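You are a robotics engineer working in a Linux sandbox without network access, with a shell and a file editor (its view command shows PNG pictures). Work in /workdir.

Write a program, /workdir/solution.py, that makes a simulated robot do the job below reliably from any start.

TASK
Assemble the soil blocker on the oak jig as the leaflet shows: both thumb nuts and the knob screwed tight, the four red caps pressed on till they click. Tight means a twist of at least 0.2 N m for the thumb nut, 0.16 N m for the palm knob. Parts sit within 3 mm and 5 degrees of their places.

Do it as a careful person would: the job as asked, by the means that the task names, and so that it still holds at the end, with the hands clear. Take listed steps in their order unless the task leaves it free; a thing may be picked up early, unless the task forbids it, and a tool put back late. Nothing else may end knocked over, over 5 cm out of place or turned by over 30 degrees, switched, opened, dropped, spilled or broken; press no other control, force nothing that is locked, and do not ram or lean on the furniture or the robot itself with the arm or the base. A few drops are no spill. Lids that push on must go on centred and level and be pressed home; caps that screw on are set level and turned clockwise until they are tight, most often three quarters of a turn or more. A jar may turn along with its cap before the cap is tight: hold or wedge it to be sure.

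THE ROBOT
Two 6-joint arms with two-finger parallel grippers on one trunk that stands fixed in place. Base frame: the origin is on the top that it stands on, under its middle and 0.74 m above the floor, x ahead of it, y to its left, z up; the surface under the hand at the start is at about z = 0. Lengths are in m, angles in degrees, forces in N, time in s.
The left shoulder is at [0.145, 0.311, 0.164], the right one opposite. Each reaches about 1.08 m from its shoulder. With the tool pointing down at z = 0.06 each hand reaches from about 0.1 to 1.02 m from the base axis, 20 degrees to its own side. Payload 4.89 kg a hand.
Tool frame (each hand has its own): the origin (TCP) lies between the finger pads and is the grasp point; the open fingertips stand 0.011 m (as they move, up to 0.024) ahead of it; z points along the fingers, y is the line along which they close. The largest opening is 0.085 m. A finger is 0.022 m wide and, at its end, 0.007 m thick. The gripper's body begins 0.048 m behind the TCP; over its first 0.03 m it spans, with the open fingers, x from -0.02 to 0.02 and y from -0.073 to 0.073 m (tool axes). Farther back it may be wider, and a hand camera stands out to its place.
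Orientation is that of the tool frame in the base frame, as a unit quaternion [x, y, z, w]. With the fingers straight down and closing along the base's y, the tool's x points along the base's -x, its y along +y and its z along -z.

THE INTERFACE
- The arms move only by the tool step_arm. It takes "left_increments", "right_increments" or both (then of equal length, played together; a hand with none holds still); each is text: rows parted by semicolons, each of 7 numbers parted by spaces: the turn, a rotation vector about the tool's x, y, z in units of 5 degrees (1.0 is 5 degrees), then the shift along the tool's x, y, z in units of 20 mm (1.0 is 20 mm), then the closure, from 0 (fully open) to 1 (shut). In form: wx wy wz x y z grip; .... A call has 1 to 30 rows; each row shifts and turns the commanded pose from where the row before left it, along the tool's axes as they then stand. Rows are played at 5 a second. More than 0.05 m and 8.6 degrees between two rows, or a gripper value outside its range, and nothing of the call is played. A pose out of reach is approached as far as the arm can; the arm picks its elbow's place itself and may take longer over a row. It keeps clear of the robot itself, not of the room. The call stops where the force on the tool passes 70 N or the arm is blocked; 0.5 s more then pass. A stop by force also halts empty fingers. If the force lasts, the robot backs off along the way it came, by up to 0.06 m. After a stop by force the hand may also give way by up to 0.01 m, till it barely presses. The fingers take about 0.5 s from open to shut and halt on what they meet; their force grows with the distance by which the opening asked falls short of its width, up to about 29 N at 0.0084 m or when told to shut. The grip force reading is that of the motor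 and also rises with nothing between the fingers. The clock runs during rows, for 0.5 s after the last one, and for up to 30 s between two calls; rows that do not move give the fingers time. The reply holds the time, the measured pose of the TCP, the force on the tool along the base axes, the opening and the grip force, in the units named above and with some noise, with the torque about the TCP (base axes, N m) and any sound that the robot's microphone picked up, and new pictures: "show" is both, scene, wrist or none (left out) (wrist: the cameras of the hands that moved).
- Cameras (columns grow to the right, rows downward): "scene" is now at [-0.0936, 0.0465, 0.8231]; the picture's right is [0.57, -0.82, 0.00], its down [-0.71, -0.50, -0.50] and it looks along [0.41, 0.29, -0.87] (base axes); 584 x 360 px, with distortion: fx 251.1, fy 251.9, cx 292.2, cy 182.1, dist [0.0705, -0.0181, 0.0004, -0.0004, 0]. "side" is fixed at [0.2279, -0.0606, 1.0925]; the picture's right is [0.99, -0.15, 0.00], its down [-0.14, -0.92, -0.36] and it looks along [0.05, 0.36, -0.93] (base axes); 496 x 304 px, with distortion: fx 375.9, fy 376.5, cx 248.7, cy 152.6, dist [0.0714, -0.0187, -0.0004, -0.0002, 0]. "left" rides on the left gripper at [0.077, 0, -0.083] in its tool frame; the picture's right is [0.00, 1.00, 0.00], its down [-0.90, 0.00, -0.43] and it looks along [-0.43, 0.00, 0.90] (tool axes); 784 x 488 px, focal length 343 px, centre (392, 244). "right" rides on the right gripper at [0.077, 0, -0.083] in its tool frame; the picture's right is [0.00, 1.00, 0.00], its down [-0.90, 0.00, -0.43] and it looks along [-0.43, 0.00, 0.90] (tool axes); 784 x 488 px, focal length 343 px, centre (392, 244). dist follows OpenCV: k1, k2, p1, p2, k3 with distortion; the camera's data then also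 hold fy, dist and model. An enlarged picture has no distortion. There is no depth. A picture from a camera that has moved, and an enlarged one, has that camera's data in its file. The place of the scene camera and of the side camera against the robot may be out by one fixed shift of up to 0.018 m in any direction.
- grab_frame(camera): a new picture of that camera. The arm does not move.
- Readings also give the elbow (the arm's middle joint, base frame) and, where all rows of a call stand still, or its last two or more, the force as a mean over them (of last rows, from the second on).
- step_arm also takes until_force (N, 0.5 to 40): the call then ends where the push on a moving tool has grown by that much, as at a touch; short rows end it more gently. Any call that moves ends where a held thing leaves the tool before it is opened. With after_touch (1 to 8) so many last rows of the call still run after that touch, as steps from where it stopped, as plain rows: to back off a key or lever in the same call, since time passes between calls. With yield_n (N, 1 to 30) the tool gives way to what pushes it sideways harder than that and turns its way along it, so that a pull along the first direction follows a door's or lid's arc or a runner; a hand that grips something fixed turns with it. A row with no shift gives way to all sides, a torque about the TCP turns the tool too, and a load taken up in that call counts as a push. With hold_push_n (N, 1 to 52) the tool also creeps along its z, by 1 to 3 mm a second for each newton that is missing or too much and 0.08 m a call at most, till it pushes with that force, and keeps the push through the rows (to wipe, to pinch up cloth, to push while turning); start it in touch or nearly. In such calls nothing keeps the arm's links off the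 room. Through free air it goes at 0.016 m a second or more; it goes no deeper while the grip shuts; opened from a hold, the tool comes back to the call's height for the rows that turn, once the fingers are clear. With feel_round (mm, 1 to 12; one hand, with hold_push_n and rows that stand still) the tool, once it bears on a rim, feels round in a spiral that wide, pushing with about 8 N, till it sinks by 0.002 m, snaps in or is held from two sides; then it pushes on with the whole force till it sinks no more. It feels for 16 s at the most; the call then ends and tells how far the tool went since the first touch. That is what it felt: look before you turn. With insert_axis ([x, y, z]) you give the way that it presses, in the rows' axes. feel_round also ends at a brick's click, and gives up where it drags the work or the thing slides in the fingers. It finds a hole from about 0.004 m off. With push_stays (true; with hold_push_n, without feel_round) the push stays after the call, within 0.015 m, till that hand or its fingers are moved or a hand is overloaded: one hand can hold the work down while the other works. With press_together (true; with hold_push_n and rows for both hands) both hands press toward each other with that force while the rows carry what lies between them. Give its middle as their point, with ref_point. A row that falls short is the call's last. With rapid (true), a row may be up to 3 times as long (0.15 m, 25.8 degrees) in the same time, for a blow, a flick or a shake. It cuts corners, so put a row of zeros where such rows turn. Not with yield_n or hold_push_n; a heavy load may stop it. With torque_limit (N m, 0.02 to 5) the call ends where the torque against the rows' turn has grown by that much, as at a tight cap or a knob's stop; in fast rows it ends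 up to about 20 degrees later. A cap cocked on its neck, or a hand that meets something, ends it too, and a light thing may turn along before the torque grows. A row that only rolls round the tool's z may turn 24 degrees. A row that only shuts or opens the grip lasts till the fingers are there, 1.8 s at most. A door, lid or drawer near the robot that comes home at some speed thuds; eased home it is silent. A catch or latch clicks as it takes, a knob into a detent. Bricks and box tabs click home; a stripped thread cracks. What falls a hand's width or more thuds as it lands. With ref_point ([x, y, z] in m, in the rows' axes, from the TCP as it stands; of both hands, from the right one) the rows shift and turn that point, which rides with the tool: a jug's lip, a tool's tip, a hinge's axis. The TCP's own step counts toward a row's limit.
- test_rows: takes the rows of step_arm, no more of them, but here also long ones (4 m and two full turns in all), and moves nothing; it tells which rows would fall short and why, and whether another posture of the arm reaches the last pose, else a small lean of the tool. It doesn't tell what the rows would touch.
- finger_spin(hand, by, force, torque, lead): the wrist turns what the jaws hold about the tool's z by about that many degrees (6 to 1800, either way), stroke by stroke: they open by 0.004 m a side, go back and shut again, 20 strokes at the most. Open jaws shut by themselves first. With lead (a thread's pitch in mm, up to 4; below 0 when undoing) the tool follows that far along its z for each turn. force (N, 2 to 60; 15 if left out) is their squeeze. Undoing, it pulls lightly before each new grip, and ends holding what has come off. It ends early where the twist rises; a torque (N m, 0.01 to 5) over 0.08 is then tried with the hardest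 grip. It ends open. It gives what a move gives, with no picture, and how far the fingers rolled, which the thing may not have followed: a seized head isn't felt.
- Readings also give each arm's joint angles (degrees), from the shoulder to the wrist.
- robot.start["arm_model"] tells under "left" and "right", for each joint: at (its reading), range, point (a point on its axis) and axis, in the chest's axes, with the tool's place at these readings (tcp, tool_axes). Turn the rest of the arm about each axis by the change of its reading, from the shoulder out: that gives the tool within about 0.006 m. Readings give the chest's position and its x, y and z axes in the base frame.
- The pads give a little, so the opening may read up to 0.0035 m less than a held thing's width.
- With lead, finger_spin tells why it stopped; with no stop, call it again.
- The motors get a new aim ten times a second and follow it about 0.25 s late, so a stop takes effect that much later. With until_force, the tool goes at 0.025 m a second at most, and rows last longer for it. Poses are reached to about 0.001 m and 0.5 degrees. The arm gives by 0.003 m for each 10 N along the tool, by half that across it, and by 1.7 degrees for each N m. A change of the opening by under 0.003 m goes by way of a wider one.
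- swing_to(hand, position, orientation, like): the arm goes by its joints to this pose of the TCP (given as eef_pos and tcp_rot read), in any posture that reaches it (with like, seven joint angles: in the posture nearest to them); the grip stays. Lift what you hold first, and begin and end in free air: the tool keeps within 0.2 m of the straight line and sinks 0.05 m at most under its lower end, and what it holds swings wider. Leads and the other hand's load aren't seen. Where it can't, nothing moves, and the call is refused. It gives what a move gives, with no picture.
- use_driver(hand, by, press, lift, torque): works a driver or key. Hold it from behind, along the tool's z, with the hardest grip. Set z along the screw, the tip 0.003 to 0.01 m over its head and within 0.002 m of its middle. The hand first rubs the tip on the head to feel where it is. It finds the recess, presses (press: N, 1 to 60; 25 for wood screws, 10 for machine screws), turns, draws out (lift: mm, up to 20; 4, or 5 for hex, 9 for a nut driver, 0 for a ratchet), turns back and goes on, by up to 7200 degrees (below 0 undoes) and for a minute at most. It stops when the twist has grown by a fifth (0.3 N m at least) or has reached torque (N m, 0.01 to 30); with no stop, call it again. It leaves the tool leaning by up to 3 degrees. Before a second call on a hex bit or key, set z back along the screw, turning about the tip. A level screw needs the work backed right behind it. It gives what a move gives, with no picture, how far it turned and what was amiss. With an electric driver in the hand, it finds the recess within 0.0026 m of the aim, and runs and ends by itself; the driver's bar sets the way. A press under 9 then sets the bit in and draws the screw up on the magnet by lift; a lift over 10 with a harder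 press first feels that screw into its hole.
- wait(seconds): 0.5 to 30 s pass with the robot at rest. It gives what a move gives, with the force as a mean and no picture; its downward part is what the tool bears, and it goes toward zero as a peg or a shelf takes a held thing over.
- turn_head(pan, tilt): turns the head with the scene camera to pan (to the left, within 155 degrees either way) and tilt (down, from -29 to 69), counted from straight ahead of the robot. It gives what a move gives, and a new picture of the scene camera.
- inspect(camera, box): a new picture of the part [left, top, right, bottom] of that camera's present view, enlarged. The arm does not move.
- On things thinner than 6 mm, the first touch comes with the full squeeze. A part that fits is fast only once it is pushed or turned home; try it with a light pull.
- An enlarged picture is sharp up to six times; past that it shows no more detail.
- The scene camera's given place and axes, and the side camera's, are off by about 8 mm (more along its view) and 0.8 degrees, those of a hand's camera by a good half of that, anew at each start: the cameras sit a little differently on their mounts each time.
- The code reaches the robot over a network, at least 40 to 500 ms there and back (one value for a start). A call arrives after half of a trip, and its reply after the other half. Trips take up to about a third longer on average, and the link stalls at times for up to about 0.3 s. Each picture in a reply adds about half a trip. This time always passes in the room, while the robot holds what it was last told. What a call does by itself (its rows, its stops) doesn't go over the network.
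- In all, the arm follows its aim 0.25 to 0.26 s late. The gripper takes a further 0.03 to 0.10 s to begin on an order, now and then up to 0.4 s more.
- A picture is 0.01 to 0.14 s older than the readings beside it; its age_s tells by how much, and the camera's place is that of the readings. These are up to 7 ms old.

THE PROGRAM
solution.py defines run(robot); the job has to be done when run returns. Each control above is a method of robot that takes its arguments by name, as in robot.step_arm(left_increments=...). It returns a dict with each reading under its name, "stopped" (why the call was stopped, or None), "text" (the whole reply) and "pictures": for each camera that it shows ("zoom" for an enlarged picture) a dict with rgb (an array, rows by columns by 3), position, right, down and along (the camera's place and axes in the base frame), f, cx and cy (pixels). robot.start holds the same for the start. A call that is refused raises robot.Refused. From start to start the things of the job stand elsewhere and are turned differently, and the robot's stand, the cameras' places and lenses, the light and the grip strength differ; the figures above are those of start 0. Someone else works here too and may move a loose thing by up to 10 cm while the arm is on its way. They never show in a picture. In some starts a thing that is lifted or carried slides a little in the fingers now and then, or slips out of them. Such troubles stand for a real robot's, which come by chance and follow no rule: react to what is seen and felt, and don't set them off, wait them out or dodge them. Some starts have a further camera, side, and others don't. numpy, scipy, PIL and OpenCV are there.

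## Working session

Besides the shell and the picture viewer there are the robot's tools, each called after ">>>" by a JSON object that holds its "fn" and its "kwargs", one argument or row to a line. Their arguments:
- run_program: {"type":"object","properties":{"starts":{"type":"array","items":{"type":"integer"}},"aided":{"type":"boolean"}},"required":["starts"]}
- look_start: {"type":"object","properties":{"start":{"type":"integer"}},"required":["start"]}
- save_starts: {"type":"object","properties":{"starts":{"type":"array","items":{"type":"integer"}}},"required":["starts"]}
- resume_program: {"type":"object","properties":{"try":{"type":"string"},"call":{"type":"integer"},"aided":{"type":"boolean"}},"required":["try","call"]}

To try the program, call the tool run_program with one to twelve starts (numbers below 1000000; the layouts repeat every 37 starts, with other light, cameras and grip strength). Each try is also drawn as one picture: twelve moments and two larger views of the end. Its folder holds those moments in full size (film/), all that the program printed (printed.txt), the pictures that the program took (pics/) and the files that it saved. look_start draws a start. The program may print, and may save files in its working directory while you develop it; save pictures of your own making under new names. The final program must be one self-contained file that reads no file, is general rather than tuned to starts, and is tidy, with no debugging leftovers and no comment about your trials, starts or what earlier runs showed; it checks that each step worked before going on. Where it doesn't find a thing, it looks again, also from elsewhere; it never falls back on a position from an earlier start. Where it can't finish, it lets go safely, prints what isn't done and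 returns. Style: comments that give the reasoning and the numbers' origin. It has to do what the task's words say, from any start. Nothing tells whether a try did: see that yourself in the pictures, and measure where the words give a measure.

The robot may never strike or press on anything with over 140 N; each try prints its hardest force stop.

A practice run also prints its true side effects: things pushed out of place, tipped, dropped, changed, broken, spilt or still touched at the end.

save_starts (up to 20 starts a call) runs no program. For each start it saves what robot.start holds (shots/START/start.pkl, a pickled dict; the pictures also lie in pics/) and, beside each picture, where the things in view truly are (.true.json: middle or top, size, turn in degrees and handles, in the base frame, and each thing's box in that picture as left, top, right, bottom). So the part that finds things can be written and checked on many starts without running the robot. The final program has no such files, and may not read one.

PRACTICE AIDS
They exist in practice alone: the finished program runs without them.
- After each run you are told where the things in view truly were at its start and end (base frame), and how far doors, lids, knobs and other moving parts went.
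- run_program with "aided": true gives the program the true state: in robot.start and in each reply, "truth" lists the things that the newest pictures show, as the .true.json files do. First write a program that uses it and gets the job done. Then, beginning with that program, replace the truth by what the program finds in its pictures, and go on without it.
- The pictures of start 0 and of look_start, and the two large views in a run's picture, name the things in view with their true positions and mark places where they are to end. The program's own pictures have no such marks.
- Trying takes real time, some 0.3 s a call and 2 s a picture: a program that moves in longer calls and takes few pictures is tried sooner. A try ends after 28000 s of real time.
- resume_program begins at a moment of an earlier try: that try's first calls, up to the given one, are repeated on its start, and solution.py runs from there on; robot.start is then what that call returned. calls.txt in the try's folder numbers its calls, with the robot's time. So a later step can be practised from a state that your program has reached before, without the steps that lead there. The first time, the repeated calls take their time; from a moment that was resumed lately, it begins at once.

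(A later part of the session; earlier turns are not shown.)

```bash
cd /workdir; cat src/g_parts.py src/h_plan.py
```

```text
# ------------------------------------------------------------------- parts
@dataclass(eq=False)
class Part:
    """How a kind of part is handled. Heights are of its foot over the bench, in m."""
    shape: Shape
    count: int
    rest: float               # on its stand
    gates: tuple              # where it meets the tips or the rim that it has to pass
    seat: float               # in the finished blocker
    width: float              # between the pads
    opening: float            # of the fingers, to go round it
    release: float            # of the fingers, to leave it among the rods
    spots: tuple              # where the pads may hold it, best first
    sink: float               # how far the pads reach below that spot
    lean: float               # of the tool against its axis, by choice
    play: float               # how true the hand is set for it: half of what its seat allows
    lies: tuple = ()          # tilts at which it can also come to rest (degrees)
    reversible: bool = False  # the same upside down
    thread: float = 0.0       # how far it screws down from where it first rests
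    pitch: float = 0.0
    turning: float = 0.0      # the tool's lean while it screws it down
    tight: float = 0.0        # the twist that the task asks for (N m)


RIM, STUD_TIP, ROD_TOP = 0.095, 0.125, 0.1995
# In the leaflet's order. A lean of 25 degrees has the camera looking straight
# down; 45 keeps the hand clear of the rod next to a nut. The guide bar is held
# off its middle so that the camera passes beyond the last rod.
PARTS = [
    Part(MOULD, 1, rest=0.0, gates=(0.066,), seat=0.020, width=0.054, opening=0.085, release=0.075,
         spots=((0, 0, 0.064),), sink=0.011, lean=10, play=0.001),
    Part(EJECTOR, 4, rest=0.006, gates=(RIM - 0.010,), seat=0.058, width=0.008, opening=0.036, release=0.026,
         spots=((0, 0, 0.123), (0, 0, 0.075)), sink=0.014, lean=25, play=0.0007, lies=(23, 98.7)),
    Part(GUIDE_BAR, 1, rest=0.014, gates=(ROD_TOP, STUD_TIP), seat=0.105, width=0.024, opening=0.034,
         release=0.032, spots=((-PITCH * MM, 0, 0.005),), sink=0.0045, lean=0, play=0.0009, reversible=True),
    Part(NUT, 2, rest=0.008, gates=(STUD_TIP,), seat=0.115, width=0.025, opening=0.04, release=0.033,
         spots=((0, 0, 0.007),), sink=0.005, lean=45, play=0.0004, lies=(90,), reversible=True,
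         thread=0.006, pitch=0.001, turning=80, tight=0.2),
    Part(SPRING, 4, rest=0.008, gates=(ROD_TOP,), seat=0.115, width=0.0143, opening=0.03, release=0.026,
         spots=((0, 0, 0.05),), sink=0.014, lean=25, play=0.0006, lies=(90,), reversible=True),
    Part(PRESS_BAR, 1, rest=0.014, gates=(ROD_TOP,), seat=0.180, width=0.024, opening=0.034, release=0.034,
         spots=((0, 0, 0.005),), sink=0.0045, lean=10, play=0.0008),
    Part(CAP, 4, rest=0.008, gates=(ROD_TOP,), seat=0.191, width=0.0157, opening=0.03, release=0.023,
         spots=((0, 0, 0.007),), sink=0.0045, lean=25, play=0.0004, lies=(90, 180)),
    Part(KNOB, 1, rest=0.0, gates=(0.202,), seat=0.190, width=0.0415, opening=0.06, release=0.052,
         spots=((0, 0, 0.036),), sink=0.009, lean=25, play=0.0004, lies=(73, 90, 180),
         thread=0.0077, pitch=0.00125, turning=25, tight=0.16),
]


def lying(shape, tilt, floor):
    """The shape's pose when it rests on a level floor at this tilt."""
    pose = Pose([0, 0, 0], Rot.from_euler("x", tilt, degrees=True).as_matrix())
    return pose.at_height(floor - pose.carry(shape.corners)[:, 2].min())


def twins(shape, pose, step=15, reversible=False):
    """The poses in which the shape is the same as at `pose`."""
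    over = Pose(2 * shape.middle * UP, np.diag([1, -1, -1]))
    for pose in [pose, pose @ over][:1 + reversible]:
        first = 0.0
        if not shape.period:  # count from where its y is level, or along the base's y
            first = np.arctan2(pose.R[2, 1], pose.R[2, 0]) if 10 < pose.tilt < 170 else -pose.yaw
        for turn in np.radians(np.arange(0, 360, shape.period or step)):
            yield pose @ Pose([0, 0, 0], spin(first + turn))


def poses_about(point, part, bench):
    """The ways in which a part may rest that looks like a round lump at this point."""
    shape, poses = part.shape, []
    for tilt in (0, *part.lies):
        lie = lying(shape, tilt, 0)
        # The rod of a standing ejector mirrors the wood; only its plate shows.
        centre = lie.at(0, 0, 0.011) if shape is EJECTOR else lie.at(*shape.middle)
        if shape.size < 0.06 or tilt < 45 and shape.period != 180:
            for yaw in np.arange(0, 360 if tilt % 180 else shape.period or 1, 20):
                pose = Pose(point, spin(np.radians(yaw))) @ lie.shifted(-centre)
                poses.append(pose.at_height(max(pose.p[2], bench + lie.p[2])))
    return poses


# ---------------------------------------------------------------- planning
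SAG = 0.02   # room under a load, for it to slide in the fingers
WALL = 0.74  # behind the bench


def wrist_joints(tool, spare=0.0):
    """Middles of the wrist's housings, or None where the arm is within `spare`
    degrees of a place where it is not to go.

    The lengths are those of robot.start["arm_model"].
    """
    wrist = tool.at(0, 0, -0.242)
    x, y, _ = wrist - ARM_BASE
    heading = np.arctan2(y, x) + np.arcsin(0.134 / max(np.hypot(x, y), 0.134))
    left = spin(heading)[:, 1]
    across = np.cross(tool.R[:, 2], left)
    link = unit(across)
    roll = np.arctan2(np.cross(link, tool.R[:, 0]) @ tool.R[:, 2], -link @ tool.R[:, 0])
    joints = np.array([wrist, wrist - 0.1 * link, wrist - 0.1 * link + 0.127 * left])
    # Past a heading of 51 degrees the shoulder's housing meets the blocker.
    # The last joint ends at 175 degrees, the arm at 0.82 m, and the wrist
    # loses a freedom where the tool points across the arm.
    arc = np.radians(spare) * 0.4
    allowed = (np.degrees(heading) < 48.5 - spare and np.degrees(abs(roll)) < 170 - spare
               and np.linalg.norm(across) > np.sin(np.radians(20 + spare))
               and np.linalg.norm(joints[2] - ARM_BASE) < 0.8 - arc and joints[:, 0].max() < WALL - 0.065 - arc)
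    return joints if allowed else None


class Room:
    """What the hand has to stay clear of, as points on its surfaces."""

    def __init__(self, things):
        self.points = np.vstack([thing.pose.carry(thing.shape.skin) for thing in things])

    def lift(self, tool, opening, margin, floor, load=None):
        """How far the hand must rise from `tool` to be over the floor, and by
        `margin` over or beside all else. Where it need not, it can come
        straight down to that pose."""
        joints = wrist_joints(tool)
        if joints is None:
            return np.inf
        reach = np.maximum((0.06 + margin) ** 2 - cdist(self.points[:, :2], joints[:, :2], "sqeuclidean"), 0)
        needs = [floor + 0.06 - joints[:, 2].min(),
                 (self.points[:, 2:] + np.sqrt(reach) - joints[:, 2])[reach > 0].max(initial=-1)]
        pieces = [(tool, piece) for piece in fingers(round(opening, 3)) + HAND_BODY]
        if load:
            pieces += [((tool @ load.pose).shifted(-SAG * UP), piece) for piece in load.shape.solids]
        for pose, piece in pieces:
            corners = pose.carry(piece.hull.points)
            low, high = corners.min(0) - margin, corners.max(0) + margin
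            near = self.points[((self.points[:, :2] > low[:2]) & (self.points[:, :2] < high[:2])).all(1)]
            enters, leaves = piece.cut(pose.inv().carry(near), pose.R[2], margin)
            needs += [floor - corners[:, 2].min(), -enters[enters < leaves].min(initial=1)]
        return max(needs)

    def squeeze(self, tool, opening, floor, spare):
        """The cost of the nearness of things to the hand; infinite under 1 mm."""
        if wrist_joints(tool, spare) is None or self.lift(tool, opening, 0.001, floor) > 0:
            return np.inf
        return next((cost for margin, cost in ((0.005, 0), (0.003, 4))
                     if self.lift(tool, opening, margin, floor) <= 0), 12)

    def route(self, stops, opening, floor, load):
        """Tool poses through the stops and over all things between; None if the arm can't."""
        poses = stops[:1] + [pose for a, b in zip(stops, stops[1:])
                             for pose in line(a, b.at_height(a.p[2]), step=0.025)]
        # The margin is half a row's step and more; it grows from what there is at the ends.
        from_end = cdist([pose.p[:2] for pose in poses], [stops[0].p[:2], stops[-1].p[:2]]).min(1)
        turned = cdist([angles(pose.R) for pose in poses], [angles(stops[0].R), angles(stops[-1].R)]).min(1)
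        margins = np.minimum(0.003 + from_end / 2 + turned * MM, 0.015)
        needs = np.array([pose.p[2] + self.lift(pose, opening, margin, floor, load)
                          for pose, margin in zip(poses, margins)])
        if needs.max() > 0.5:
            return None
        # A part is carried no higher than it has to be, climbing 30 mm a row.
        needs = np.maximum(needs, min(stops[0].p[2], stops[-1].p[2]))
        apart = abs(np.subtract.outer(*[np.arange(len(poses))] * 2))
        heights = (needs - 0.03 * np.maximum(apart - 1, 0)).max(1)
        poses = [pose.at_height(z) for pose, z in zip(poses, heights)]
        return line(stops[0], poses[0], step=0.025) + poses[1:] + line(poses[-1], stops[-1], step=0.025)


def grip_pose(spot, axes, width, sink):
    """Tool pose with `spot` between the pads, whose lowest corner is `sink` below it."""
    downward = unit(-axes[2] * [1, 0, 1])  # in the plane of the pads
    # At a lean the pads' corner goes under the spot; they are 22 mm wide.
    across = 0.011 * np.clip(2 * downward[0], -1, 1)
    sink -= (0.011 - abs(across)) * abs(downward[0])
    # Leaning more than 45 degrees, the corner has to go past it as well.
    forward = np.cross([0, -np.sign(downward[0]), 0], downward)
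    past = 0.011 * np.clip((0.707 - downward[2]) / 0.45, 0, 1)
    return Pose(spot + axes @ (sink * downward + past * forward - [across, 0, fingertip(width)]), axes)


@dataclass
class Grip:
    tool: Pose  # where the hand shuts
    held: Pose  # the part in the tool frame, once the pads have squared it up
    spot: tuple
    kind: tuple  # grips of one kind hold the part alike


def cheapest(options, extra, possible):
    """Of (cost, option) pairs the best possible one, with its cost. The added
    cost extra(option) is slow to work out, so it is asked only where it matters."""
    best, least = None, np.inf
    for cost, option in sorted(options, key=lambda pair: pair[0]):
        if cost >= least:
            break
        cost += extra(option)
        if cost < least and possible(option):
            best, least = option, cost
    return best, least


def awkwardness(axes, most_lean=62):
    """The cost of a tool's attitude. Past these leans its camera or its body
    is lower than the fingertips."""
    yaw, roll, lean = angles(axes)
    if abs(roll) > 32 or not -48 < lean < most_lean:
        return np.inf
    return 0.1 * abs(yaw) + 1.5 * abs(roll) + 0.5 * max(abs(lean) - 45, 0)


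def choose_seat(part, held, seats, things, floor, reaches, spare=1):
    """The best of the seats and their twins for a part held like this, and its cost."""
    room = Room(things)
    options = [(awkwardness(twin.R @ held.R.T, most_lean=95), twin)
               for seat in seats for twin in twins(part.shape, seat, step=10)]
    return cheapest(options, lambda seat: room.squeeze(seat @ held.inv(), part.release, floor, spare),
                    lambda seat: reaches(seat @ held.inv()))


def choose_grip(part, thing, seats, things, bench, reaches):
    """The best way to take hold of the thing from which it can go to one of the seats."""
    floor = thing.corners[:, 2].min()
    others = [other for other in things if other is not thing]
    room, options, onward = Room(things), [], {}
    leans = {part.lean, part.lean + 10, *range(-135, 136, 15)}
    # A bar that lies close by the mould needs the knuckles rolled away from it,
    # and an ejector's round rod can be held askew to its square plate.
    rolls = range(-12, 13, 3) if part.shape.period == 180 else (0,)
    skews = range(0, 90, 15) if part.shape is EJECTOR else (0,)
    for twin in twins(part.shape, thing.pose, reversible=part.reversible):
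        for (rank, spot), lean, roll, skew in itertools.product(enumerate(part.spots), leans, rolls, skews):
            axes, point = twin.R @ down(skew, lean), twin.at(*spot)
            turn = spin(0) if not roll else Rot.from_rotvec(np.radians(roll) * twin.R[:, 0]).as_matrix()
            overhang = np.linalg.norm((point - thing.middle)[:2])  # its weight twists it in the pads
            cost = (awkwardness(turn @ axes) + 0.5 * abs(lean - part.lean) + 15 * rank + 10 * bool(skew)
                    + 500 * overhang)
            if cost < np.inf:
                # The lower fingertip stays just over what the thing rests on.
                dip = abs((turn @ axes)[2, 1]) * (part.width / 2 + 0.008)
                tool = grip_pose(point, axes, part.width, min(part.sink, point[2] - floor - 0.0007 - dip))
                options.append((cost, Grip(tool.turned(point, turn), tool.inv() @ twin, spot, (rank, lean, skew))))

    def trouble(grip):
        if grip.kind in onward and onward[grip.kind][0] is None:
            return np.inf
        cost = room.squeeze(grip.tool, part.opening, floor, spare=2)
        if cost < np.inf and grip.kind not in onward:
            onward[grip.kind] = choose_seat(part, grip.held, seats, others, bench, reaches, spare=4)
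        if cost == np.inf or onward[grip.kind][0] is None:
            return np.inf
        seat, later = onward[grip.kind]
        return cost + later + 0.04 * abs(angles(seat.R @ grip.held.R.T) - angles(grip.tool.R))[0]

    return cheapest(options, trouble, lambda grip: reaches(grip.tool))[0]


def vantage(point, distance, yaw, lean):
    """Tool pose that has the point just above the picture's middle, clear of the fingers."""
    axes = down(yaw, lean)
    return Pose(point - axes @ CAMERA.at(0, -0.05 * distance, distance), axes)
```

```bash
cd /workdir; sed -n 1,290p src/i_job.py
```

```text
# --------------------------------------------------------------------- job
# TCP place, yaw and lean. They cover the bench, from angles that differ enough
# to calibrate the camera's mount, with the fingertips over the ejectors' rods.
SURVEY = [((0.545, 0.50, 0.24), 0, 25), ((0.38, 0.47, 0.22), 0, 15), ((0.40, 0.44, 0.24), 80, 0),
          ((0.40, 0.42, 0.24), 165, -10), ((0.46, 0.27, 0.26), 90, 15), ((0.52, 0.24, 0.26), 0, 25),
          ((0.28, 0.15, 0.20), 0, 10), ((0.30, 0.17, 0.22), -90, 10), ((0.40, 0.36, 0.24), -90, 5)]
# Yaw and lean for looks at one place from several sides, best first.
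SIDES = [(0, 25), (-80, 0), (80, 0), (0, 0), (-80, 45), (60, 45), (0, 50), (-40, 25), (40, 25)]
MIDWAY = Pose([0.42, 0.28, 0.3], down(0))  # where the wrist is free to turn either way
HEADROOM = 0.055  # kept over the bench on the way; the parts' stands and pegs are lower
NUDGES = [(0, 0), (0, 0), (1, 0), (-1, 0), (0, 1), (0, -1), (1.5, 1.5), (-1.5, -1.5), (1.5, -1.5), (-1.5, 1.5)]


class Job:
    def __init__(self, robot):
        self.robot, self.hand = robot, Hand(robot)
        self.bench, self.jig = 0.0, None
        self.loose = {part: [] for part in PARTS}
        self.fitted = {part: [] for part in PARTS}
        self.done = {part: 0 for part in PARTS}
        self.spare = None      # a free place on the bench
        self.last_seen = None  # where a part was when it went missing

    def things(self, but=None):
        known = itertools.chain([EASEL, self.jig], *self.fitted.values(), *self.loose.values())
        return [thing for thing in known if thing and thing is not but]

    # ---- going about

    def travel(self, goal):
        hand, room = self.hand, Room(self.things())
        for stops in ([hand.aim, goal], [hand.aim, MIDWAY, goal]):
            poses = room.route(stops, hand.width, self.bench + HEADROOM, hand.load)
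            if poses:
                return hand.follow(poses)
        raise Setback("there is no clear way for the arm")

    def stand_to_look(self, pose):
        """Go to the pose, or as far over it as things require. False if the arm can't."""
        rise = Room(self.things()).lift(pose, self.hand.width, 0.015, self.bench + HEADROOM)
        if rise > 0.15 or wrist_joints(pose, spare=2) is None or not self.hand.reaches(pose.shifted(max(rise, 0) * UP)):
            return False
        self.travel(pose.shifted(max(rise, 0) * UP))
        return True

    def looks_at(self, point, distance, count, take):
        """Pictures of a place from `count` sides, each made by take()."""
        views = []
        for side in SIDES:
            if len(views) < count and self.stand_to_look(vantage(point, distance, *side)):
                views.append(take())
        return views

    # ---- finding things

    def survey(self):
        """Calibrate the camera, and find the bench's height, the jig and the parts."""
        hand, views, offsets = self.hand, [], []
        # The right arm cannot reach the jig; it moves 0.29 m out of the left one's way.
        self.robot.step_arm(right_increments=";".join(["0 0 0 0.5 -2 0 0"] * 7))
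        for place, yaw, lean in SURVEY:
            hand.move(Pose(place, down(yaw, lean)))
            views.append(hand.look())
            offsets.append(views[-1].tool.p - hand.pose.p)
        hand.mount, specks = calibrate_mount(views)
        hand.bias = np.mean(offsets, axis=0)
        hand.aim, hand.pose = hand.aim.shifted(hand.bias), hand.pose.shifted(hand.bias)
        for view in views:
            view.set_mount(hand.mount)
        # The bench is the level that most specks lie on.
        heights = specks[:, 2]
        level = max(heights, key=lambda z: (abs(heights - z) < 0.001).sum())
        self.bench = np.median(heights[abs(heights - level) < 0.002])
        for more in ([], *SIDES[1:3]):
            if more and self.stand_to_look(vantage(np.array([0.3, 0.4, 0]), 0.4, *more)):
                views.append(hand.look())
            found = self.spot(JIG, [lying(JIG, 0, self.bench)], views, BENCH, 1, level=True)
            if found:
                break
        else:
            raise Setback("the jig was not found")
        self.jig = found[0]
        self.jig.pose = Pose([*self.jig.pose.p[:2], self.bench],
                             spin(np.pi / 2 + wrap(self.jig.pose.yaw - np.pi / 2, np.pi)))
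        self.take_stock(views, BENCH)

    def spot(self, shape, lies, views, area, count, level):
        """Up to `count` things of this shape in the views, where no known thing is."""
        slack = (4, 4, 3, 0, 0, 4) if level else (4, 4, 5, 5, 5, 5)
        known, found = self.things(), []

        def free(thing):
            skin = thing.pose.carry(shape.skin)
            return all((other.gap(skin) < 0.001).mean() < 0.3 for other in known + found)

        guesses = [pose for lie in lies for _, pose in scan(shape, lie, views, area, count + 9)
                   if free(Thing(shape, pose))]
        fits = [fit(shape, pose, views, slack, among=known) for pose in guesses]
        for pose, _ in sorted((f for f in fits if f[1] > SEEN), key=lambda f: -f[1]):
            if len(found) < count and free(Thing(shape, pose)):
                found.append(Thing(shape, pose))
        return found

    def missing(self, part):
        return part.count - len(self.fitted[part]) - len(self.loose[part])

    def take_stock(self, views, area):
        """Forget the parts that have gone, and look for the missing ones on their stands."""
        for things in self.loose.values():
            things[:] = [thing for thing in things if not fit(
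                thing.shape, thing.pose, views, (2, 2, 2, 1, 1, 2), among=self.things(but=thing))[1] < 0.7 * thing.sure]
        for part in PARTS:
            if self.missing(part):
                lie = lying(part.shape, 0, self.bench + part.rest)
                self.loose[part] += self.spot(part.shape, [lie], views, area, self.missing(part), level=True)

    def examine(self, thing):
        """Fix all six freedoms of the thing's pose from close by. False if it is not there."""
        views = self.looks_at(thing.middle, 0.16 + thing.shape.size / 3, 3,
                              lambda: self.hand.look_at(thing.corners))
        if not views:
            return False
        among = self.things(but=thing)
        thing.pose, quality = fit(thing.shape, thing.pose, views, (5, 5, 5, 8, 8, 8), among=among)
        if thing.pose.tilt < 3 and thing.shape.size < 0.1:  # closer than a small part's tilt can be seen
            level = Pose(thing.pose.p, spin(thing.pose.yaw))
            thing.pose, quality = fit(thing.shape, level, views, (3, 3, 3, 0, 0, 3), among=among)
        thing.sure = np.clip(0.65 * quality, FAINT, SEEN)
        return quality > 1.25 * FAINT

    def search(self, part):
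        """Look for a missing part: round where it was last, then over the whole bench."""
        hand, shape, views = self.hand, part.shape, []
        for wide in (False, True):
            if wide:
                area = BENCH
                views += [hand.look() for place, yaw, lean in SURVEY
                          if self.stand_to_look(Pose(place, down(yaw, lean)))]
            elif self.last_seen is None:
                continue
            else:
                area = [(max(low, at - 0.17), min(high, at + 0.17))
                        for at, (low, high) in zip(self.last_seen, BENCH)]
                views += self.looks_at(np.r_[np.mean(area, axis=1), self.bench], 0.33, 4, hand.look)
            before = list(self.loose[part])
            self.take_stock(views, area)
            # It may have come to rest on the bench, a stand or the jig's base.
            lies = [lying(shape, tilt, self.bench + floor)
                    for tilt in (0, *part.lies) for floor in (0, 0.007, 0.014, 0.02)]
            found = [thing for thing in self.loose[part] if thing not in before]
            for thing in found or self.spot(shape, lies, views, area, 3, level=False):
                self.loose[part] = [thing] + [other for other in self.loose[part] if other is not thing]
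                if self.examine(thing):
                    return
                self.loose[part].remove(thing)

    # ---- taking hold

    def take(self, part, seat):
        """Pick up a loose part so that it can go to the seat. One that lies
        the wrong way up for that is first turned over on the bench."""
        for _ in range(5):
            if not self.loose[part] or self.last_seen is not None:
                self.search(part)
                self.last_seen = None
            if not self.loose[part]:
                raise Setback("it was not found")
            thing = self.loose[part][0]
            # Moving it to the free place has to bring it nearer to upright if it is there already.
            moved = self.spare is not None and np.linalg.norm((thing.middle - self.spare)[:2]) < 0.04
            tilts = [tilt for tilt in (0, *part.lies) if tilt < thing.pose.tilt + (-20 if moved else 20)]
            for seats in [[seat]] + [self.spare_seats(part, [tilt]) for tilt in tilts]:
                grip = choose_grip(part, thing, seats, self.things(), self.bench, self.hand.reaches)
                if grip:
                    break
            else:
                self.loose[part].append(self.loose[part].pop(0))
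                raise Setback("it lies where the hand cannot take it")
            if self.close_in(part, thing, grip) and self.pick(part, thing, grip):
                if seats == [seat]:
                    return grip
                self.set_down(part, seats)
        raise Setback("it could not be brought into the hand")

    def close_in(self, part, thing, grip):
        """Hover over the grip and look again. False if the grip has to be planned anew."""
        hand = self.hand
        hand.open_to(part.opening)
        self.travel(grip.tool.shifted(max(0.035, 0.35 * part.shape.size) * UP))
        pose, quality = fit(part.shape, thing.pose, [hand.look_at(thing.corners)],
                            (4, 4, 0.1, 0.3, 0.3, 4), among=self.things(but=thing))
        if not quality > thing.sure:
            self.lose(part, thing)
            return False
        change = pose @ thing.pose.inv()
        moved = np.linalg.norm(change.carry(thing.corners) - thing.corners, axis=1).max()
        thing.pose, grip.tool = pose, change @ grip.tool
        return moved < 0.002

    def lose(self, part, thing):
        self.loose[part].remove(thing)
        self.last_seen = thing.middle

    def pick(self, part, thing, grip):
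        """Grip and lift the thing. False if it slid and was put back."""
        hand = self.hand
        hand.settle(grip.tool.shifted((part.sink + 0.014) * UP), within=0.0008)
        hand.lower_to(grip.tool.p[2], force=5)
        if hand.pose.p[2] < grip.tool.p[2] + 0.002:
            hand.shut()
        # The pads give, so the opening reads up to 3.5 mm under the part's width.
        if not -0.0035 < hand.width - part.width < 0.002:
            hand.open_to(part.opening)
            hand.move(hand.aim.shifted(0.04 * UP), step=0.015)
            self.lose(part, thing)
            raise Setback("the fingers did not get round it")
        self.loose[part].remove(thing)
        # The pads centre the part; along them it stays where it was.
        spot = grip.held.at(*grip.spot)
        miss = hand.pose.R.T @ (grip.tool.at(*spot) - hand.pose.at(*spot))
        grip.held = grip.held.shifted(miss * [1, 0, 1])
        hand.load = Thing(part.shape, grip.held)
        if part.shape is MOULD and self.spare is None:
            self.spare = thing.pose.p
        hand.move(hand.aim.shifted(0.03 * UP), step=0.012)
        if self.still_held(grip):
            return True
        hand.lower_to(grip.tool.p[2], force=3)
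        self.leave(part)
        self.loose[part].insert(0, thing)
        return False

    def still_held(self, grip):
        """See how the part sits in the fingers now. False if it has to be gripped anew."""
        hand, load = self.hand, self.hand.load
        view = hand.look_at(hand.pose.carry(load.corners))
        pivot = grip.held.at(*grip.spot)
        # Between flat pads it can slide along them, swing about their normal and
        # spin. One picture shows a small slide's depth or a small part's swing poorly.
        swings = (0, 7, -7, 15, -15) if load.shape.size > 0.1 else (0,)
        slides = [slide for slide in (0, 0.007, 0.013, 0.019, 0.026) if slide < load.shape.size / 2]

        def refit(slide, swing):
            held = grip.held.turned(pivot, Rot.from_euler("y", swing, degrees=True).as_matrix())
            pose = (view.tool @ held).shifted(-slide * UP)
            return fit(load.shape, pose, [view], (2, 0.3, 2 if slide else 0.1, 0.3, 3 if swings[1:] else 0.1, 3),
                       frame=Pose(pose.at(*grip.spot), pose.R))

        pose, quality = refit(0, 0)
        if not quality > 0.85:
            tries = [refit(*change) for change in itertools.product(slides, swings)]
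            pose, quality = max([(pose, quality + 0.12)] + tries, key=lambda f: np.nan_to_num(f[1]))
        if quality < FAINT + 0.12:
            return False
        load.pose = view.tool.inv() @ pose
        return (np.linalg.norm(load.pose.at(*grip.spot) - pivot) < 0.004
                and np.degrees(np.linalg.norm(turn_between(load.pose.R, grip.held.R))) < 6)

    # ---- putting down

    def spare_seats(self, part, tilts):
        """The ways to lay a part on the free place at these tilts."""
        lies = [lying(part.shape, tilt, self.bench) for tilt in tilts]
        return [] if self.spare is None else [
            Pose(self.spare * [1, 1, 0], spin(yaw)) @ lie.shifted(-lie.at(*part.shape.middle) * [1, 1, 0])
            for lie in lies for yaw in np.radians(np.arange(0, 360, 30))]

    def set_down(self, part, seats):
        """Put the held part on the bench by touch and let go of it there."""
        hand = self.hand
        held = hand.load.pose
        seat, _ = choose_seat(part, held, seats, self.things(), self.bench, hand.reaches)
        if seat:
            tool = seat @ held.inv()
        else:  # as it hangs
            tool = hand.aim if self.spare is None else hand.aim.shifted(self.spare - hand.aim.p)
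            tool = tool.at_height(0).shifted(UP * (self.bench - tool.at_height(0).carry(hand.load.corners)[:, 2].min()))
        self.travel(tool.shifted(HEADROOM * UP))
        hand.lower_to(tool.p[2] - 0.005, force=3)
        self.last_seen = hand.pose.at(*hand.load.middle)
        self.leave(part)

    def leave(self, part):
        hand = self.hand
        hand.open_to(part.release)
        hand.move(hand.aim.shifted(0.03 * UP), step=0.012)

    def insert(self, part, grip, seat):
        """Carry the held part to its seat and lower it till it rests there."""
        hand = self.hand
```

```bash
cd /workdir; sed -n 291,530p src/i_job.py
```

```text
        resting = seat.p[2] + part.thread
        gates = [self.bench + gate + 0.004 for gate in part.gates]
        length = part.shape.size / 2 if part.shape.period == 180 else 0.0
        twin, _ = choose_seat(part, hand.load.pose, [seat], self.things(), self.bench, hand.reaches)
        if twin is None:
            raise Setback("the hand cannot bring it to its seat")
        self.travel(twin.at_height(gates[0] + SAG) @ hand.load.pose.inv())
        for nudge in NUDGES:
            if not self.still_held(grip):
                raise Setback("it has slid in the fingers")
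            held = hand.load.pose
            aim = twin.shifted(np.r_[nudge, 0] * MM)
            for gate, below in zip(gates, gates[1:] + [resting - 0.006]):
                hand.settle(aim.at_height(gate) @ held.inv(), part.play, held.p, length)
                touched = hand.lower_to((aim.at_height(below) @ held.inv()).p[2], force=4,
                                        step=0.0015 if part.thread else 0.003)
                if touched:
                    break
            # What is caught at a gate stops at least 4 mm too high.
            low = hand.pose.at(*held.p)[2] < min(resting + 0.004, (resting + gates[-1] - 0.004) / 2)
            if touched and low or part.shape is CAP and hand.clicked:
                return Thing(part.shape, (hand.pose @ held).at_height(resting))
            hand.move(hand.aim.shifted((gates[0] + 0.006 - hand.pose.at(*held.p)[2]) * UP), step=0.01)
        raise Setback("it does not go onto its seat")

    # ---- the assembly

    def measure(self, shape, pose, slack, but=None):
        """The pose of something on the jig, seen from above it; None if it is not there."""
        thing = Thing(shape, pose)
        over = vantage(self.jig.pose.at(0, 0, 0.12), 0.26, *SIDES[0])
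        for stand in [over] + [vantage(thing.middle, 0.2 + shape.size / 3, *side) for side in SIDES[:3]]:
            if np.linalg.norm(stand.p - self.hand.aim.p) < 0.001 or self.stand_to_look(stand):
                among = [] if shape is ROD else self.things(but)
                found, quality = fit(shape, pose, [self.hand.look_at(thing.corners)], slack, among=among)
                if quality > SEEN:
                    return found
        return None

    def remeasure(self, thing):
        """Follow a fitted part's play on the jig. False if it cannot be seen there."""
        level = Pose(thing.pose.p, spin(thing.pose.yaw))
        pose = self.measure(thing.shape, level, (2, 2, 0.3, 0, 0, 2), but=thing)
        thing.pose = pose.at_height(level.p[2]) if pose else level
        return pose is not None

    def rod(self, k):
        """Where the tip of the k-th rod is; the rods have 1 to 2 mm of play."""
        ejector = self.fitted[PARTS[1]][k]
        pose = self.measure(ROD, ejector.pose, (2, 2, 0.3, 0, 0, 0))
        if pose:
            ejector.pose = Pose([*pose.p[:2], ejector.pose.p[2]], ejector.pose.R)
        return ejector.pose.p

    def seat(self, part, k):
        """Where the k-th part of this kind belongs, measured on what it goes onto."""
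        shape, height = part.shape, self.bench + part.seat
        if shape is MOULD:
            return self.jig.pose.at_height(height)
        if shape in (SPRING, CAP):
            return Pose(self.rod(k)).at_height(height)
        if shape is PRESS_BAR:
            tips = np.array([self.rod(i) for i in range(4)])
            along = CELLS @ tips
            return Pose(tips.mean(0), spin(np.arctan2(along[1], along[0]))).at_height(height)
        base = self.fitted[PARTS[5 if shape is KNOB else 0]][0]
        self.remeasure(base)
        frame = Pose(base.pose.p, spin(self.jig.pose.yaw + wrap(base.pose.yaw - self.jig.pose.yaw, np.pi)))
        along = {EJECTOR: CELLS, NUT: (STUD, -STUD)}.get(shape, (0,))[k] * MM
        return Pose(frame.at(along, 0, 0), frame.R).at_height(height)

    def fit_part(self, part, k):
        """Bring the k-th part of this kind onto its seat and let go of it."""
        hand = self.hand
        seat = self.seat(part, k)
        grip = self.take(part, seat)
        hand.clicked = False
        thing = self.insert(part, grip, seat)
        if part.shape is CAP and not hand.clicked:
            hand.feel(-0.008 * UP, force=12, step=0.001)  # the fingers hold it up to 17 N
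        self.fitted[part].append(thing)
        self.leave(part)

    def press_home(self, cap):
        """Press on a cap with the shut fingertips till it clicks or is all the way down."""
        hand = self.hand
        hand.shut()
        top = cap.pose.at(0, 0, 0.015)
        tool = Pose(top + fingertip(0) * UP, down(0))
        tool = next((t for t in (grip_pose(top, down(yaw, lean), 0, 0) for lean in (0, 15, 30) for yaw in (-90, 0))
                     if wrist_joints(t) is not None), tool)
        self.travel(tool.shifted(0.02 * UP))
        hand.lower_to(tool.p[2] - 0.008, force=25, step=0.002)
        home = hand.clicked or hand.pose.p[2] < tool.p[2] + 0.0015
        hand.move(hand.aim.shifted(0.03 * UP), step=0.012)
        if not home:
            raise Setback("it does not click")

    def strokes(self, part, thing):
        """The lean, and the first and last yaw, of the widest turning stroke
        that the rods leave room for."""
        room = Room(self.things(but=thing))
        point = thing.pose.at_height(self.bench + part.seat).at(*part.spots[0])

        def tool(yaw, lean):
            return grip_pose(point, down(yaw, lean), part.width, part.sink)

        for margin, lean in itertools.product((0.002, 0.001), (part.turning, part.turning + 10)):
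            yaws = np.arange(-90, 61, 3)
            free = [wrist_joints(tool(yaw, lean), spare=0.5) is not None
                    and room.lift(tool(yaw, lean), part.release, margin, 0) <= 0 for yaw in yaws]
            arcs = [yaws[list(run)] for clear, run in itertools.groupby(range(len(yaws)), free.__getitem__) if clear]
            arc = list(max(arcs, key=len, default=[]))
            for end in (0, -1):
                while arc and not self.hand.reaches(tool(arc[end], lean)):
                    del arc[end]
            # The nut has eight flats, and only they give the pads enough hold:
            # a stroke of over 45 degrees always meets a pair.
            if arc and arc[-1] - arc[0] > 47:
                return lean, arc[-1], arc[0]
        raise Setback("there is no room to turn it")

    def tighten(self, part, thing):
        """Screw the part down stroke by stroke, till the wrist feels that it is tight."""
        hand = self.hand
        lean, first, last = self.strokes(part, thing)
        centre, seat = thing.pose.p.copy(), self.bench + part.seat
        ajar = 1 - part.release / FULL_OPEN

        def tool(yaw):
            point = centre + part.spots[0] - part.pitch * (first - yaw) / 360 * UP
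            return grip_pose(point, down(yaw, lean), part.width, part.sink)

        def arc(end, step, closure):
            start = angles(hand.aim.R)[0]
            yaws = np.linspace(start, end, int(np.ceil(abs(end - start) / step)) + 1)[1:]
            return [(tool(yaw), closure) for yaw in yaws]

        def twist():
            return hand.moment[2] + np.cross(hand.pose.p - centre, hand.force)[2]

        def recentre():
            # The stud's push on the pads shows where the true axis is: the arm gives 0.15 mm a newton.
            normal = hand.pose.R[:, 1]
            centre[:2] += 0.00007 * (hand.force @ normal) * normal[:2]

        hand.open_to(part.release)
        middle = tool((first + last) / 2)
        self.travel(middle.shifted((part.sink + 0.02) * UP))
        if hand.lower_to(middle.p[2], force=5):
            hand.move(hand.aim.shifted(0.03 * UP), step=0.012)
            raise Setback("the fingers did not get round it")
        peaks, tight = [0.0], False
        while not tight and len(peaks) < (part.thread / part.pitch + 4) * 360 / (first - last) + 8:
            hand.play([(hand.aim, ajar)] + arc(first, 8, ajar))
            hand.shut()
            if abs(hand.width - part.width) > 0.004:
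                break
            recentre()
            running = peaks[-1] < 0.6 * part.tight
            if running and hand.play(arc(last, 7, 1.0), still=2, torque_limit=0.8 * part.tight):
                twists = [twist()]
            else:  # once it rises the twist is read at rest, every 3 degrees
                twists = [0.0]
                for row in arc(last, 3, 1.0):
                    hand.play([row], still=2)
                    twists.append(twist())
                    if twists[-1] > 1.5 * part.tight:
                        break
            peaks.append(max(twists))
            # Half as much again as is asked, or, where the pads slip before
            # that, well over it in three strokes running.
            tight = min(peaks[-2:]) > 1.4 * part.tight or min(peaks[-4:]) > 1.15 * part.tight
            recentre()
            centre[2] = max(seat, centre[2] - part.pitch * (first - angles(hand.aim.R)[0]) / 360)
        self.leave(part)
        thing.pose = Pose(centre, thing.pose.R)
        if not tight:
            raise Setback("it does not get tight")

    def step(self, part, k):
        """One part, from its stand to fast on the blocker."""
        hand, fitted = self.hand, self.fitted[part]
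        if len(fitted) == k:
            self.fit_part(part, k)
        thing = fitted[k]
        if part.shape is EJECTOR:
            there = self.measure(ROD, thing.pose, (2, 2, 0.3, 0, 0, 0))
        else:
            there = self.remeasure(thing)
        if not there:
            self.last_seen = fitted.pop().middle
            raise Setback("it is not on its seat")
        if part.thread:
            self.tighten(part, thing)
        if part.shape is CAP and not hand.clicked:
            self.press_home(thing)

    def recover(self, part):
        """Put down what the hand still holds after a setback."""
        try:
            if self.hand.load:
                self.set_down(part, self.spare_seats(part, [0]))
        except Dropped:
            self.last_seen = self.hand.pose.p

    def assemble(self):
        self.survey()
        for part in PARTS:
            for k in range(self.done[part], part.count):
                for tries_left in reversed(range(8)):
                    try:
                        self.step(part, k)
                        break
                    except Dropped:
                        self.last_seen = self.hand.pose.p
                        self.hand.open_to(FULL_OPEN)
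                        print(f"{part.shape.name} {k + 1}: it slipped from the fingers")
                    except Setback as setback:
                        print(f"{part.shape.name} {k + 1}: {setback}")
                        self.recover(part)
                    if not tries_left:
                        raise Setback("too many tries have failed")
                self.done[part] += 1


def run(robot):
    job = Job(robot)
    try:
        job.assemble()
    except (Setback, robot.Refused) as reason:
        print(f"stopped: {reason}")
    hand = job.hand
    hand.move(hand.aim.at_height(max(hand.aim.p[2], 0.34)))
    for part in PARTS:
        if job.done[part] < part.count:
            print(f"not done: {part.count - job.done[part]} x {part.shape.name}")
```

```bash
cd /workdir; cat trace.py; echo ------; cat res.py; echo ------; cat dev.py; echo ------; cat t33.py; echo -----; cat ed.py lg.sh
```

```text
# ======== development tracing (never part of the final program)
import pickle, time, sys
np.set_printoptions(suppress=True, precision=1, linewidth=200)
_LOG = open('log.txt', 'w'); _S = {'t': 0, 'n': 0, 'views': [], 'truth': [], 'calls': 0}
def _log(*a):
    print(f"[{_S['t']:6.0f} c{_S['calls']}]", *a, file=_LOG, flush=True)
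def _fmt(p): return f'{p.p*1000} y{np.degrees(p.yaw):.1f} t{p.tilt:.1f}'
_TN = {'mould': 'four-cell mould', 'cap': 'push cap', 'knob': 'palm knob', 'rod': 'ejector'}
def _true(shape, pose):
    c = pose.at(*shape.middle); T = [t for t in _S['truth'] if t['name'] == _TN.get(shape.name, shape.name)]
    if not T: return ''
    t = min(T, key=lambda t: np.linalg.norm(np.array(t['centre']) - c))
    return f"true {np.array(t['centre'])*1000} foot {t['foot_top_z'][0]*1000:.0f} y{t['yaw']} t{t['tilt']}"
class _Robot:
    def __init__(s, r): s._r = r; s.start = r.start; s.Refused = r.Refused
    def __getattr__(s, name):
        f = getattr(s._r, name)
        def call(**k):
            _S['calls'] += 1
            r = f(**k); _S['t'] = r.get('time', _S['t'])
            if r.get('truth'): _S['truth'] = r['truth']
            extra = [l for l in r['text'].split('\n') if not l.startswith(('time', 'left', 'right', 'chest', 'head'))]
            if name == 'step_arm' and extra: _log('   step:', np.array(r['left_eef_pos'])*1000, r['left_contact_force'], r['left_width'], ' '.join(extra)[:100])
            if name == 'test_rows' and 'every row is in reach' not in r['text']: _log('   test:', r['text'][:150].replace('\n', ' '))
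            return r
        return call
_view_init = View.__init__
def _vi(s, picture, opening, mount):
    _view_init(s, picture, opening, mount); s.n = _S['n']; _S['n'] += 1
    d = {k: v for k, v in picture.items() if k != 'rgb'}; d['png'] = cv2.imencode('.png', s.rgb)[1]; d['opening'] = opening; d['mount'] = mount; d['t'] = _S['t']
    pickle.dump(d, _VF); _VF.flush()
_VF = open('views.pkl', 'wb'); _FF = open('fits.pkl', 'wb')
View.__init__ = _vi
_fit = fit
def fit(shape, pose, views, slack, reach=0.004, frame=None, among=()):
    p, q = _fit(shape, pose, views, slack, reach, frame, among)
    who = sys._getframe(1).f_code.co_name
    pickle.dump(dict(who=who, shape=shape.name, start=(pose.p, pose.R), end=(p.p, p.R), q=q, views=[v.n for v in views], slack=slack, frame=frame and (frame.p, frame.R), among=[(t.shape.name, t.pose.p, t.pose.R) for t in among], true=_true(shape, p)), _FF); _FF.flush()
    if who not in ('<listcomp>', 'spot', 'take_stock') and not (who == 'refit' and sys._getframe(2).f_code.co_name != 'still_held' or who == 'refit' and 'quality' in sys._getframe(2).f_locals):
        _log(f'  fit {who} {shape.name} v{views[-1].n} q{q:.2f} {_fmt(p)} d{(p.at(*shape.middle)-pose.at(*shape.middle))*1000}', _true(shape, p))
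    return p, q
def _wrap(cls, name, after=None):
    f = getattr(cls, name)
    def g(s, *a, **k):
        tag = ' '.join(x.shape.name if hasattr(x, 'shape') and hasattr(x.shape, 'name') else str(x) for x in a if isinstance(x, (Part, int)))
        _log(name, tag); t = time.process_time()
        try: r = f(s, *a, **k)
        except Exception as e:
            _log(' !', name, repr(e)); raise
        if after: _log('  ->', after(s, r, *a))
        return r
    setattr(cls, name, g)
def _stock(s, r, *a): return f'bench {s.bench*1000:.1f} jig {_fmt(s.jig.pose)} ' + ' '.join(f'{p.shape.name}:{len(s.loose[p])}' for p in PARTS)
_wrap(Job, 'step'); _wrap(Job, 'take_stock', _stock); _wrap(Job, 'search', lambda s, r, p: [_fmt(t.pose) for t in s.loose[p]]); _wrap(Job, 'set_down'); _wrap(Job, 'press_home')
_wrap(Job, 'pick', lambda s, r, p, t, g: f'{r} tool {angles(g.tool.R)} kind {g.kind} w {s.hand.width}')
_wrap(Job, 'insert', lambda s, r, p, g, seat: f'tool {angles(s.hand.pose.R)} off {((s.hand.pose @ s.hand.load.pose).p - seat.p - p.thread*UP)*1000} click {s.hand.clicked}')
_wrap(Job, 'strokes', lambda s, r, *a: r); _wrap(Job, 'tighten', lambda s, r, p, t: ' '.join(_S.pop('tw', [])) + _fmt(t.pose) + ' ' + _true(p.shape, t.pose))
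_sh = Job.still_held
def _shw(s, grip):
    r = _sh(s, grip); L = s.hand.load.pose
    _log('  held', r, 'slid', (L.at(*grip.spot) - grip.held.at(*grip.spot)) @ grip.held.R * 1000, 'turn', np.degrees(turn_between(grip.held.R, L.R) @ grip.held.R)); return r
Job.still_held = _shw
_play = Hand.play
def _pl(s, path, still=0, **o):
    r = _play(s, path, still, **o)
    if sys._getframe(1).f_code.co_name == 'settle':
        L = sys._getframe(1).f_locals; _S.setdefault('settle', []).append(f"{L['miss'][0]*1000:.1f},{L['miss'][1]*1000:.1f},{np.degrees(L['twist']):.2f}")
    elif _S.get('settle'): _log('   settle', ' '.join(_S.pop('settle')))
    if sys._getframe(1).f_code.co_name == 'tighten':
        L = sys._getframe(1).f_locals; tw = s.moment[2] + np.cross(s.pose.p - L['centre'], s.force)[2]
        if path[-1][1] == 1: _S.setdefault('tw', []).append(f"{tw:.2f}/{s.width*1000:.1f}" + ('!' if s.stopped else '')); _S['f'] = s.force
        elif _S.get('tw'):
            T = _S.pop('tw')
            if len(T) > 1 or len(L['peaks']) % 8 == 2: _log(f"   stroke {len(L['peaks'])-1}", *T, f"f {_S['f']} open {tw:.2f} c {L['centre']*1000}")
    return r
Hand.play = _pl
def _state(s):
    h = s.hand; T = lambda D: [[(t.pose.p, t.pose.R) for t in D[p]] for p in PARTS]
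    return dict(bench=s.bench, jig=(s.jig.pose.p, s.jig.pose.R), loose=T(s.loose), fitted=T(s.fitted), done=[s.done[p] for p in PARTS], spare=s.spare, last_seen=s.last_seen,
                mount=h.mount, bias=h.bias, aim=(h.aim.p, h.aim.R), closure=h.closure, calls=_S['calls'], width=h.width, pose=(h.pose.p, h.pose.R))
_SF = open('states.pkl', 'wb'); _step = Job.step
def _st(s, part, k):
    pickle.dump(_state(s), _SF); _SF.flush()
    if globals().get('STOP') == (part.shape.name, k): raise Setback.__base__('stop here')
    return _step(s, part, k)
Job.step = _st
def _restore(s):
    import base64
    d = pickle.loads(base64.b64decode(RESUME)); h = s.hand
    s.bench, s.jig, s.spare, s.last_seen = d['bench'], Thing(JIG, Pose(*d['jig'])), d['spare'], d['last_seen']
    for i, p in enumerate(PARTS):
        s.loose[p] = [Thing(p.shape, Pose(*q)) for q in d['loose'][i]]; s.fitted[p] = [Thing(p.shape, Pose(*q)) for q in d['fitted'][i]]; s.done[p] = d['done'][i]
    h.mount, h.bias, h.aim, h.closure, h.width, h.pose = d['mount'], d['bias'], Pose(*d['aim']), d['closure'], d['width'], Pose(*d['pose']); _S['calls'] = d['calls']
_hinit = Hand.__init__
def _hi(s, robot):
    if 'left_eef_pos' in robot.start: return _hinit(s, robot)
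    s.robot, s.load, s.clicked, s.stopped = robot, None, False, None
Hand.__init__ = _hi
_run = run
def run(robot):
    if globals().get('RESUME'): Job.survey = _restore
    _run(_Robot(robot)); _log('end', 'cpu', time.process_time())
------
"""res.py RUN CALL [extra files]: build solution.py to resume at that call"""
import sys,pickle,base64,glob,subprocess
d=glob.glob(f'/workdir/runs/{sys.argv[1]}*')[0]; S=[]
with open(d+'/states.pkl','rb') as f:
    while True:
        try: S.append(pickle.load(f))
        except EOFError: break
print(d,[s['calls'] for s in S])
s=[s for s in S if s['calls']==int(sys.argv[2])][0]
open('/workdir/resume_state.py','w').write(f"RESUME = {base64.b64encode(pickle.dumps(s))!r}\n")
subprocess.run(['/workdir/mk.sh','/workdir/trace.py','/workdir/resume_state.py',*sys.argv[3:]])
------
import glob,pickle,json,time,os,sys
for _f in sorted(glob.glob('/workdir/src/*.py')):
    exec(compile(open(_f).read(),_f,'exec'))
np.set_printoptions(suppress=True,precision=2,linewidth=170)
def truth(s):
    T={}
    for f in glob.glob(f'/workdir/shots/{s}/pics/*.true.json'):
        for t in json.load(open(f))['things']: T[(t['name'],tuple(t['centre']))]=t
    return list(T.values())
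def tile(ims,cols,out='/workdir/v/m1.png',w=None):
    ims=[np.clip(i,0,255).astype(np.uint8) for i in ims]
    ims=[np.dstack([i]*3) if i.ndim==2 else i for i in ims]
    if w: ims=[cv2.resize(i,(w,i.shape[0]*w//i.shape[1]),interpolation=cv2.INTER_AREA) for i in ims]
    H=max(i.shape[0] for i in ims);W=max(i.shape[1] for i in ims)
    M=np.zeros((-(-len(ims)//cols)*H,cols*W,3),np.uint8)
    for k,i in enumerate(ims):
        r,c=divmod(k,cols);M[r*H:r*H+i.shape[0],c*W:c*W+i.shape[1]]=i
    cv2.imwrite(out,M[...,::-1])
M0=np.r_[np.radians([0.435,-0.09,-0.28]),np.array([3.75,-0.67,3.27])/1000]
def draw(v,items,k=2,fingers_too=False):
    im=cv2.resize(v.rgb,None,fx=k,fy=k,interpolation=cv2.INTER_CUBIC)
    def dots(P,col):
        for q in v.project(P):
            if abs(q).max()<5000: cv2.circle(im,tuple(np.round(((q+.5)*k-.5)*8).astype(int)),12*k,col,-1,cv2.LINE_AA,3)
    for shape,pose in items:
        P=pose.carry(shape.edges_from(pose.inv().carry(v.p))[0]); dots(P[v.shows(P)],(0,255,255))
    if fingers_too:
        for f in v.fingers:
            q=v.project(v.tool.carry(f.hull.points)); q=q[abs(q).max(1)<1e4]
            if len(q)>2: cv2.polylines(im,[cv2.convexHull((q*k).astype(np.int32))],True,(255,0,255),k)
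    return im
def fmt(p): return f'{p.p*1000} yaw {np.degrees(p.yaw):.1f} tilt {p.tilt:.1f}'
def load(run): return pickle.load(open(f'/workdir/runs/{run}/D.pkl','rb'))
def survey(s):
    D=load(f'009_start{s}'); m=pickle.load(open(f'/workdir/runs/009_start{s}/mount.pkl','rb'))
    m=m[0] if isinstance(m,tuple) else m
    return [View(p,0.085,m) for p in D]
def crop(v,P,r,items=(),size=200):
    c=v.project(P); k=size/(2*r*v.f/v.depth(P))
    M=np.array([[k,0,size/2-k*c[0]],[0,k,size/2-k*c[1]]])
    im=cv2.warpAffine(v.rgb,M,(size,size),flags=cv2.INTER_CUBIC)
    for shape,pose in items:
        Q=pose.carry(shape.edges_from(pose.inv().carry(v.p))[0]); Q=Q[v.shows(Q)]
        for q in v.project(Q)@M[:,:2].T+M[:,2]:
            if abs(q).max()<4000: cv2.circle(im,tuple(np.round(q*8).astype(int)),7,(0,255,255),-1,cv2.LINE_AA,3)
    return im
def stream(path):
    out=[]
    with open(path,'rb') as f:
        while True:
            try: out.append(pickle.load(f))
            except (EOFError,pickle.UnpicklingError): return out
SHAPES={s.name:s for s in (JIG,MOULD,EJECTOR,ROD,GUIDE_BAR,PRESS_BAR,NUT,SPRING,CAP,KNOB)}
class Run:
    def __init__(s,name):
        d=glob.glob(f'/workdir/runs/{name}*')[0]; s.dir=d
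        s.raw=stream(d+'/views.pkl'); s.fits=stream(d+'/fits.pkl'); s.mount=s.raw[-1]['mount']; s.c={}
    def view(s,n):
        if n not in s.c:
            p=dict(s.raw[n]); p['rgb']=cv2.imdecode(p['png'],1); s.c[n]=View(p,p['opening'],s.mount)
        return s.c[n]
    def fits_of(s,n): return [f for f in s.fits if f['views'][-1]==n]
    def show(s,ns,cols=2,w=None,k=1):
        ims=[]
        for n in ns:
            F=s.fits_of(n); f=max(F,key=lambda f:np.nan_to_num(f['q'])) if F else None
            im=draw(s.view(n),[(SHAPES[f['shape']],Pose(*f['end']))] if f else [],k=k)
            cv2.putText(im,f"v{n} {f['who'] if f else ''} {f['q'] if f else 0:.2f}",(5,20),0,0.6,(255,255,0),2); ims.append(im)
        tile(ims,cols,w=w)
class FakeHand:
    def reaches(s,*a): return True
def job_at(run,call=None):
    S=stream(glob.glob(f'/workdir/runs/{run}*')[0]+'/states.pkl')
    d=S[-1] if call is None else [s for s in S if s['calls']==call][0]
    s=Job.__new__(Job); s.hand=FakeHand()
    s.bench, s.jig, s.spare, s.last_seen = d['bench'], Thing(JIG, Pose(*d['jig'])), d['spare'], d['last_seen']
    s.loose={p:[Thing(p.shape, Pose(*q)) for q in d['loose'][i]] for i,p in enumerate(PARTS)}
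    s.fitted={p:[Thing(p.shape, Pose(*q)) for q in d['fitted'][i]] for i,p in enumerate(PARTS)}
    s.done={p:d['done'][i] for i,p in enumerate(PARTS)}
    return s
def heading(tool):
    x,y,_=tool.at(0,0,-0.242)-ARM_BASE
    return np.degrees(np.arctan2(y, x) + np.arcsin(0.134 / max(np.hypot(x, y), 0.134)))
------
from dev import *
P={p.shape.name:p for p in PARTS}
def test(run,call,ns,name,close,drop=None):
    R=Run(run); S=stream(R.dir+'/states.pkl'); j0=job_at(run,S[0]['calls']); j=job_at(run,call); part=P[name]; j.suspects=j0.suspects=[]
    if drop: drop(j)
    t=time.time(); B=Backdrop([R.view(n) for n in range(9)],j0.things(),j.bench)
    W=[R.view(n) for n in ns]; L=B.lumps(W,j.things()); print(run,name,len(L),time.time()-t)
    for l in L[:3]: print('  ',len(l),l.mean(0)*1000,np.ptp(l,axis=0)*1000)
    t=time.time(); V=[R.view(n) for n in close]; G=poses_about(L[0].mean(0),part,j.bench)
    if part.shape.size>0.06:
        G2=B.fill(L[0],part.shape,[lying(part.shape,t,0) for t in (0,*part.lies)],W+V,j.things()); G+=G2
        for g in G2: print('     fill',fmt(g))
    print('   fill',time.time()-t)
    F=[fit(part.shape,g,V,(6,6,6,10,10,10),reach=0.008 if part.shape.size>0.06 else 0.004,among=j.things()) for g in G]
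    F.sort(key=lambda f:-np.nan_to_num(f[1])); print('   fits',len(F),time.time()-t)
    for p,q in F[:3]: print('     ',round(q,2),fmt(p),p.at(*part.shape.middle)*1000)
    return draw(V[0],[(part.shape,F[0][0])],k=1)
if __name__=='__main__':
    def noknob(j): j.loose[P['knob']]=[]; j.fitted[P['knob']]=[]
    ims=[test('036_start5',251,range(63,71),'ejector',(71,72,73)),test('036_start5',251,range(76,80),'ejector',(76,77,78,79)),test('036_start5',186,range(46,50),'ejector',(46,48,49)),
      test('036_start5',44,range(13,17),'mould',(17,18,19),lambda j:j.loose[P['mould']].clear()),test('035_start0',133,range(32,36),'ejector',(36,37,38)),
      test('035_start8',1586,range(137,149),'knob',(149,150,151),noknob)]
    tile(ims,3,w=520)
-----
def sub(f,a,b,n=1):
    f='/workdir/'+f
    s=open(f).read(); assert s.count(a)>=1,(f,a)
    assert n==0 or s.count(a)==n,(f,a,s.count(a)); open(f,'w').write(s.replace(a,b))
def between(f,a,b,new):
    """replace from the start of a up to (not including) b"""
    f='/workdir/'+f
    s=open(f).read(); i=s.index(a); j=s.index(b,i+1) if b else len(s); open(f,'w').write(s[:i]+new+s[j:])
#!/bin/bash
# lg.sh RUN FROMCALL TOCALL
awk -v a=${2:-0} -v b=${3:-99999} '{match($0,/c[0-9]+\]/); c=substr($0,RSTART+1,RLENGTH-2)+0; if(c>=a&&c<=b) print}' /workdir/runs/$1*/log.txt | sed -E 's/ stopped in row ([0-9]+) \(left hand\): the (force|torque).*/ \2@\1/; s/ +/ /g' | cut -c1-${W:-170}
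```

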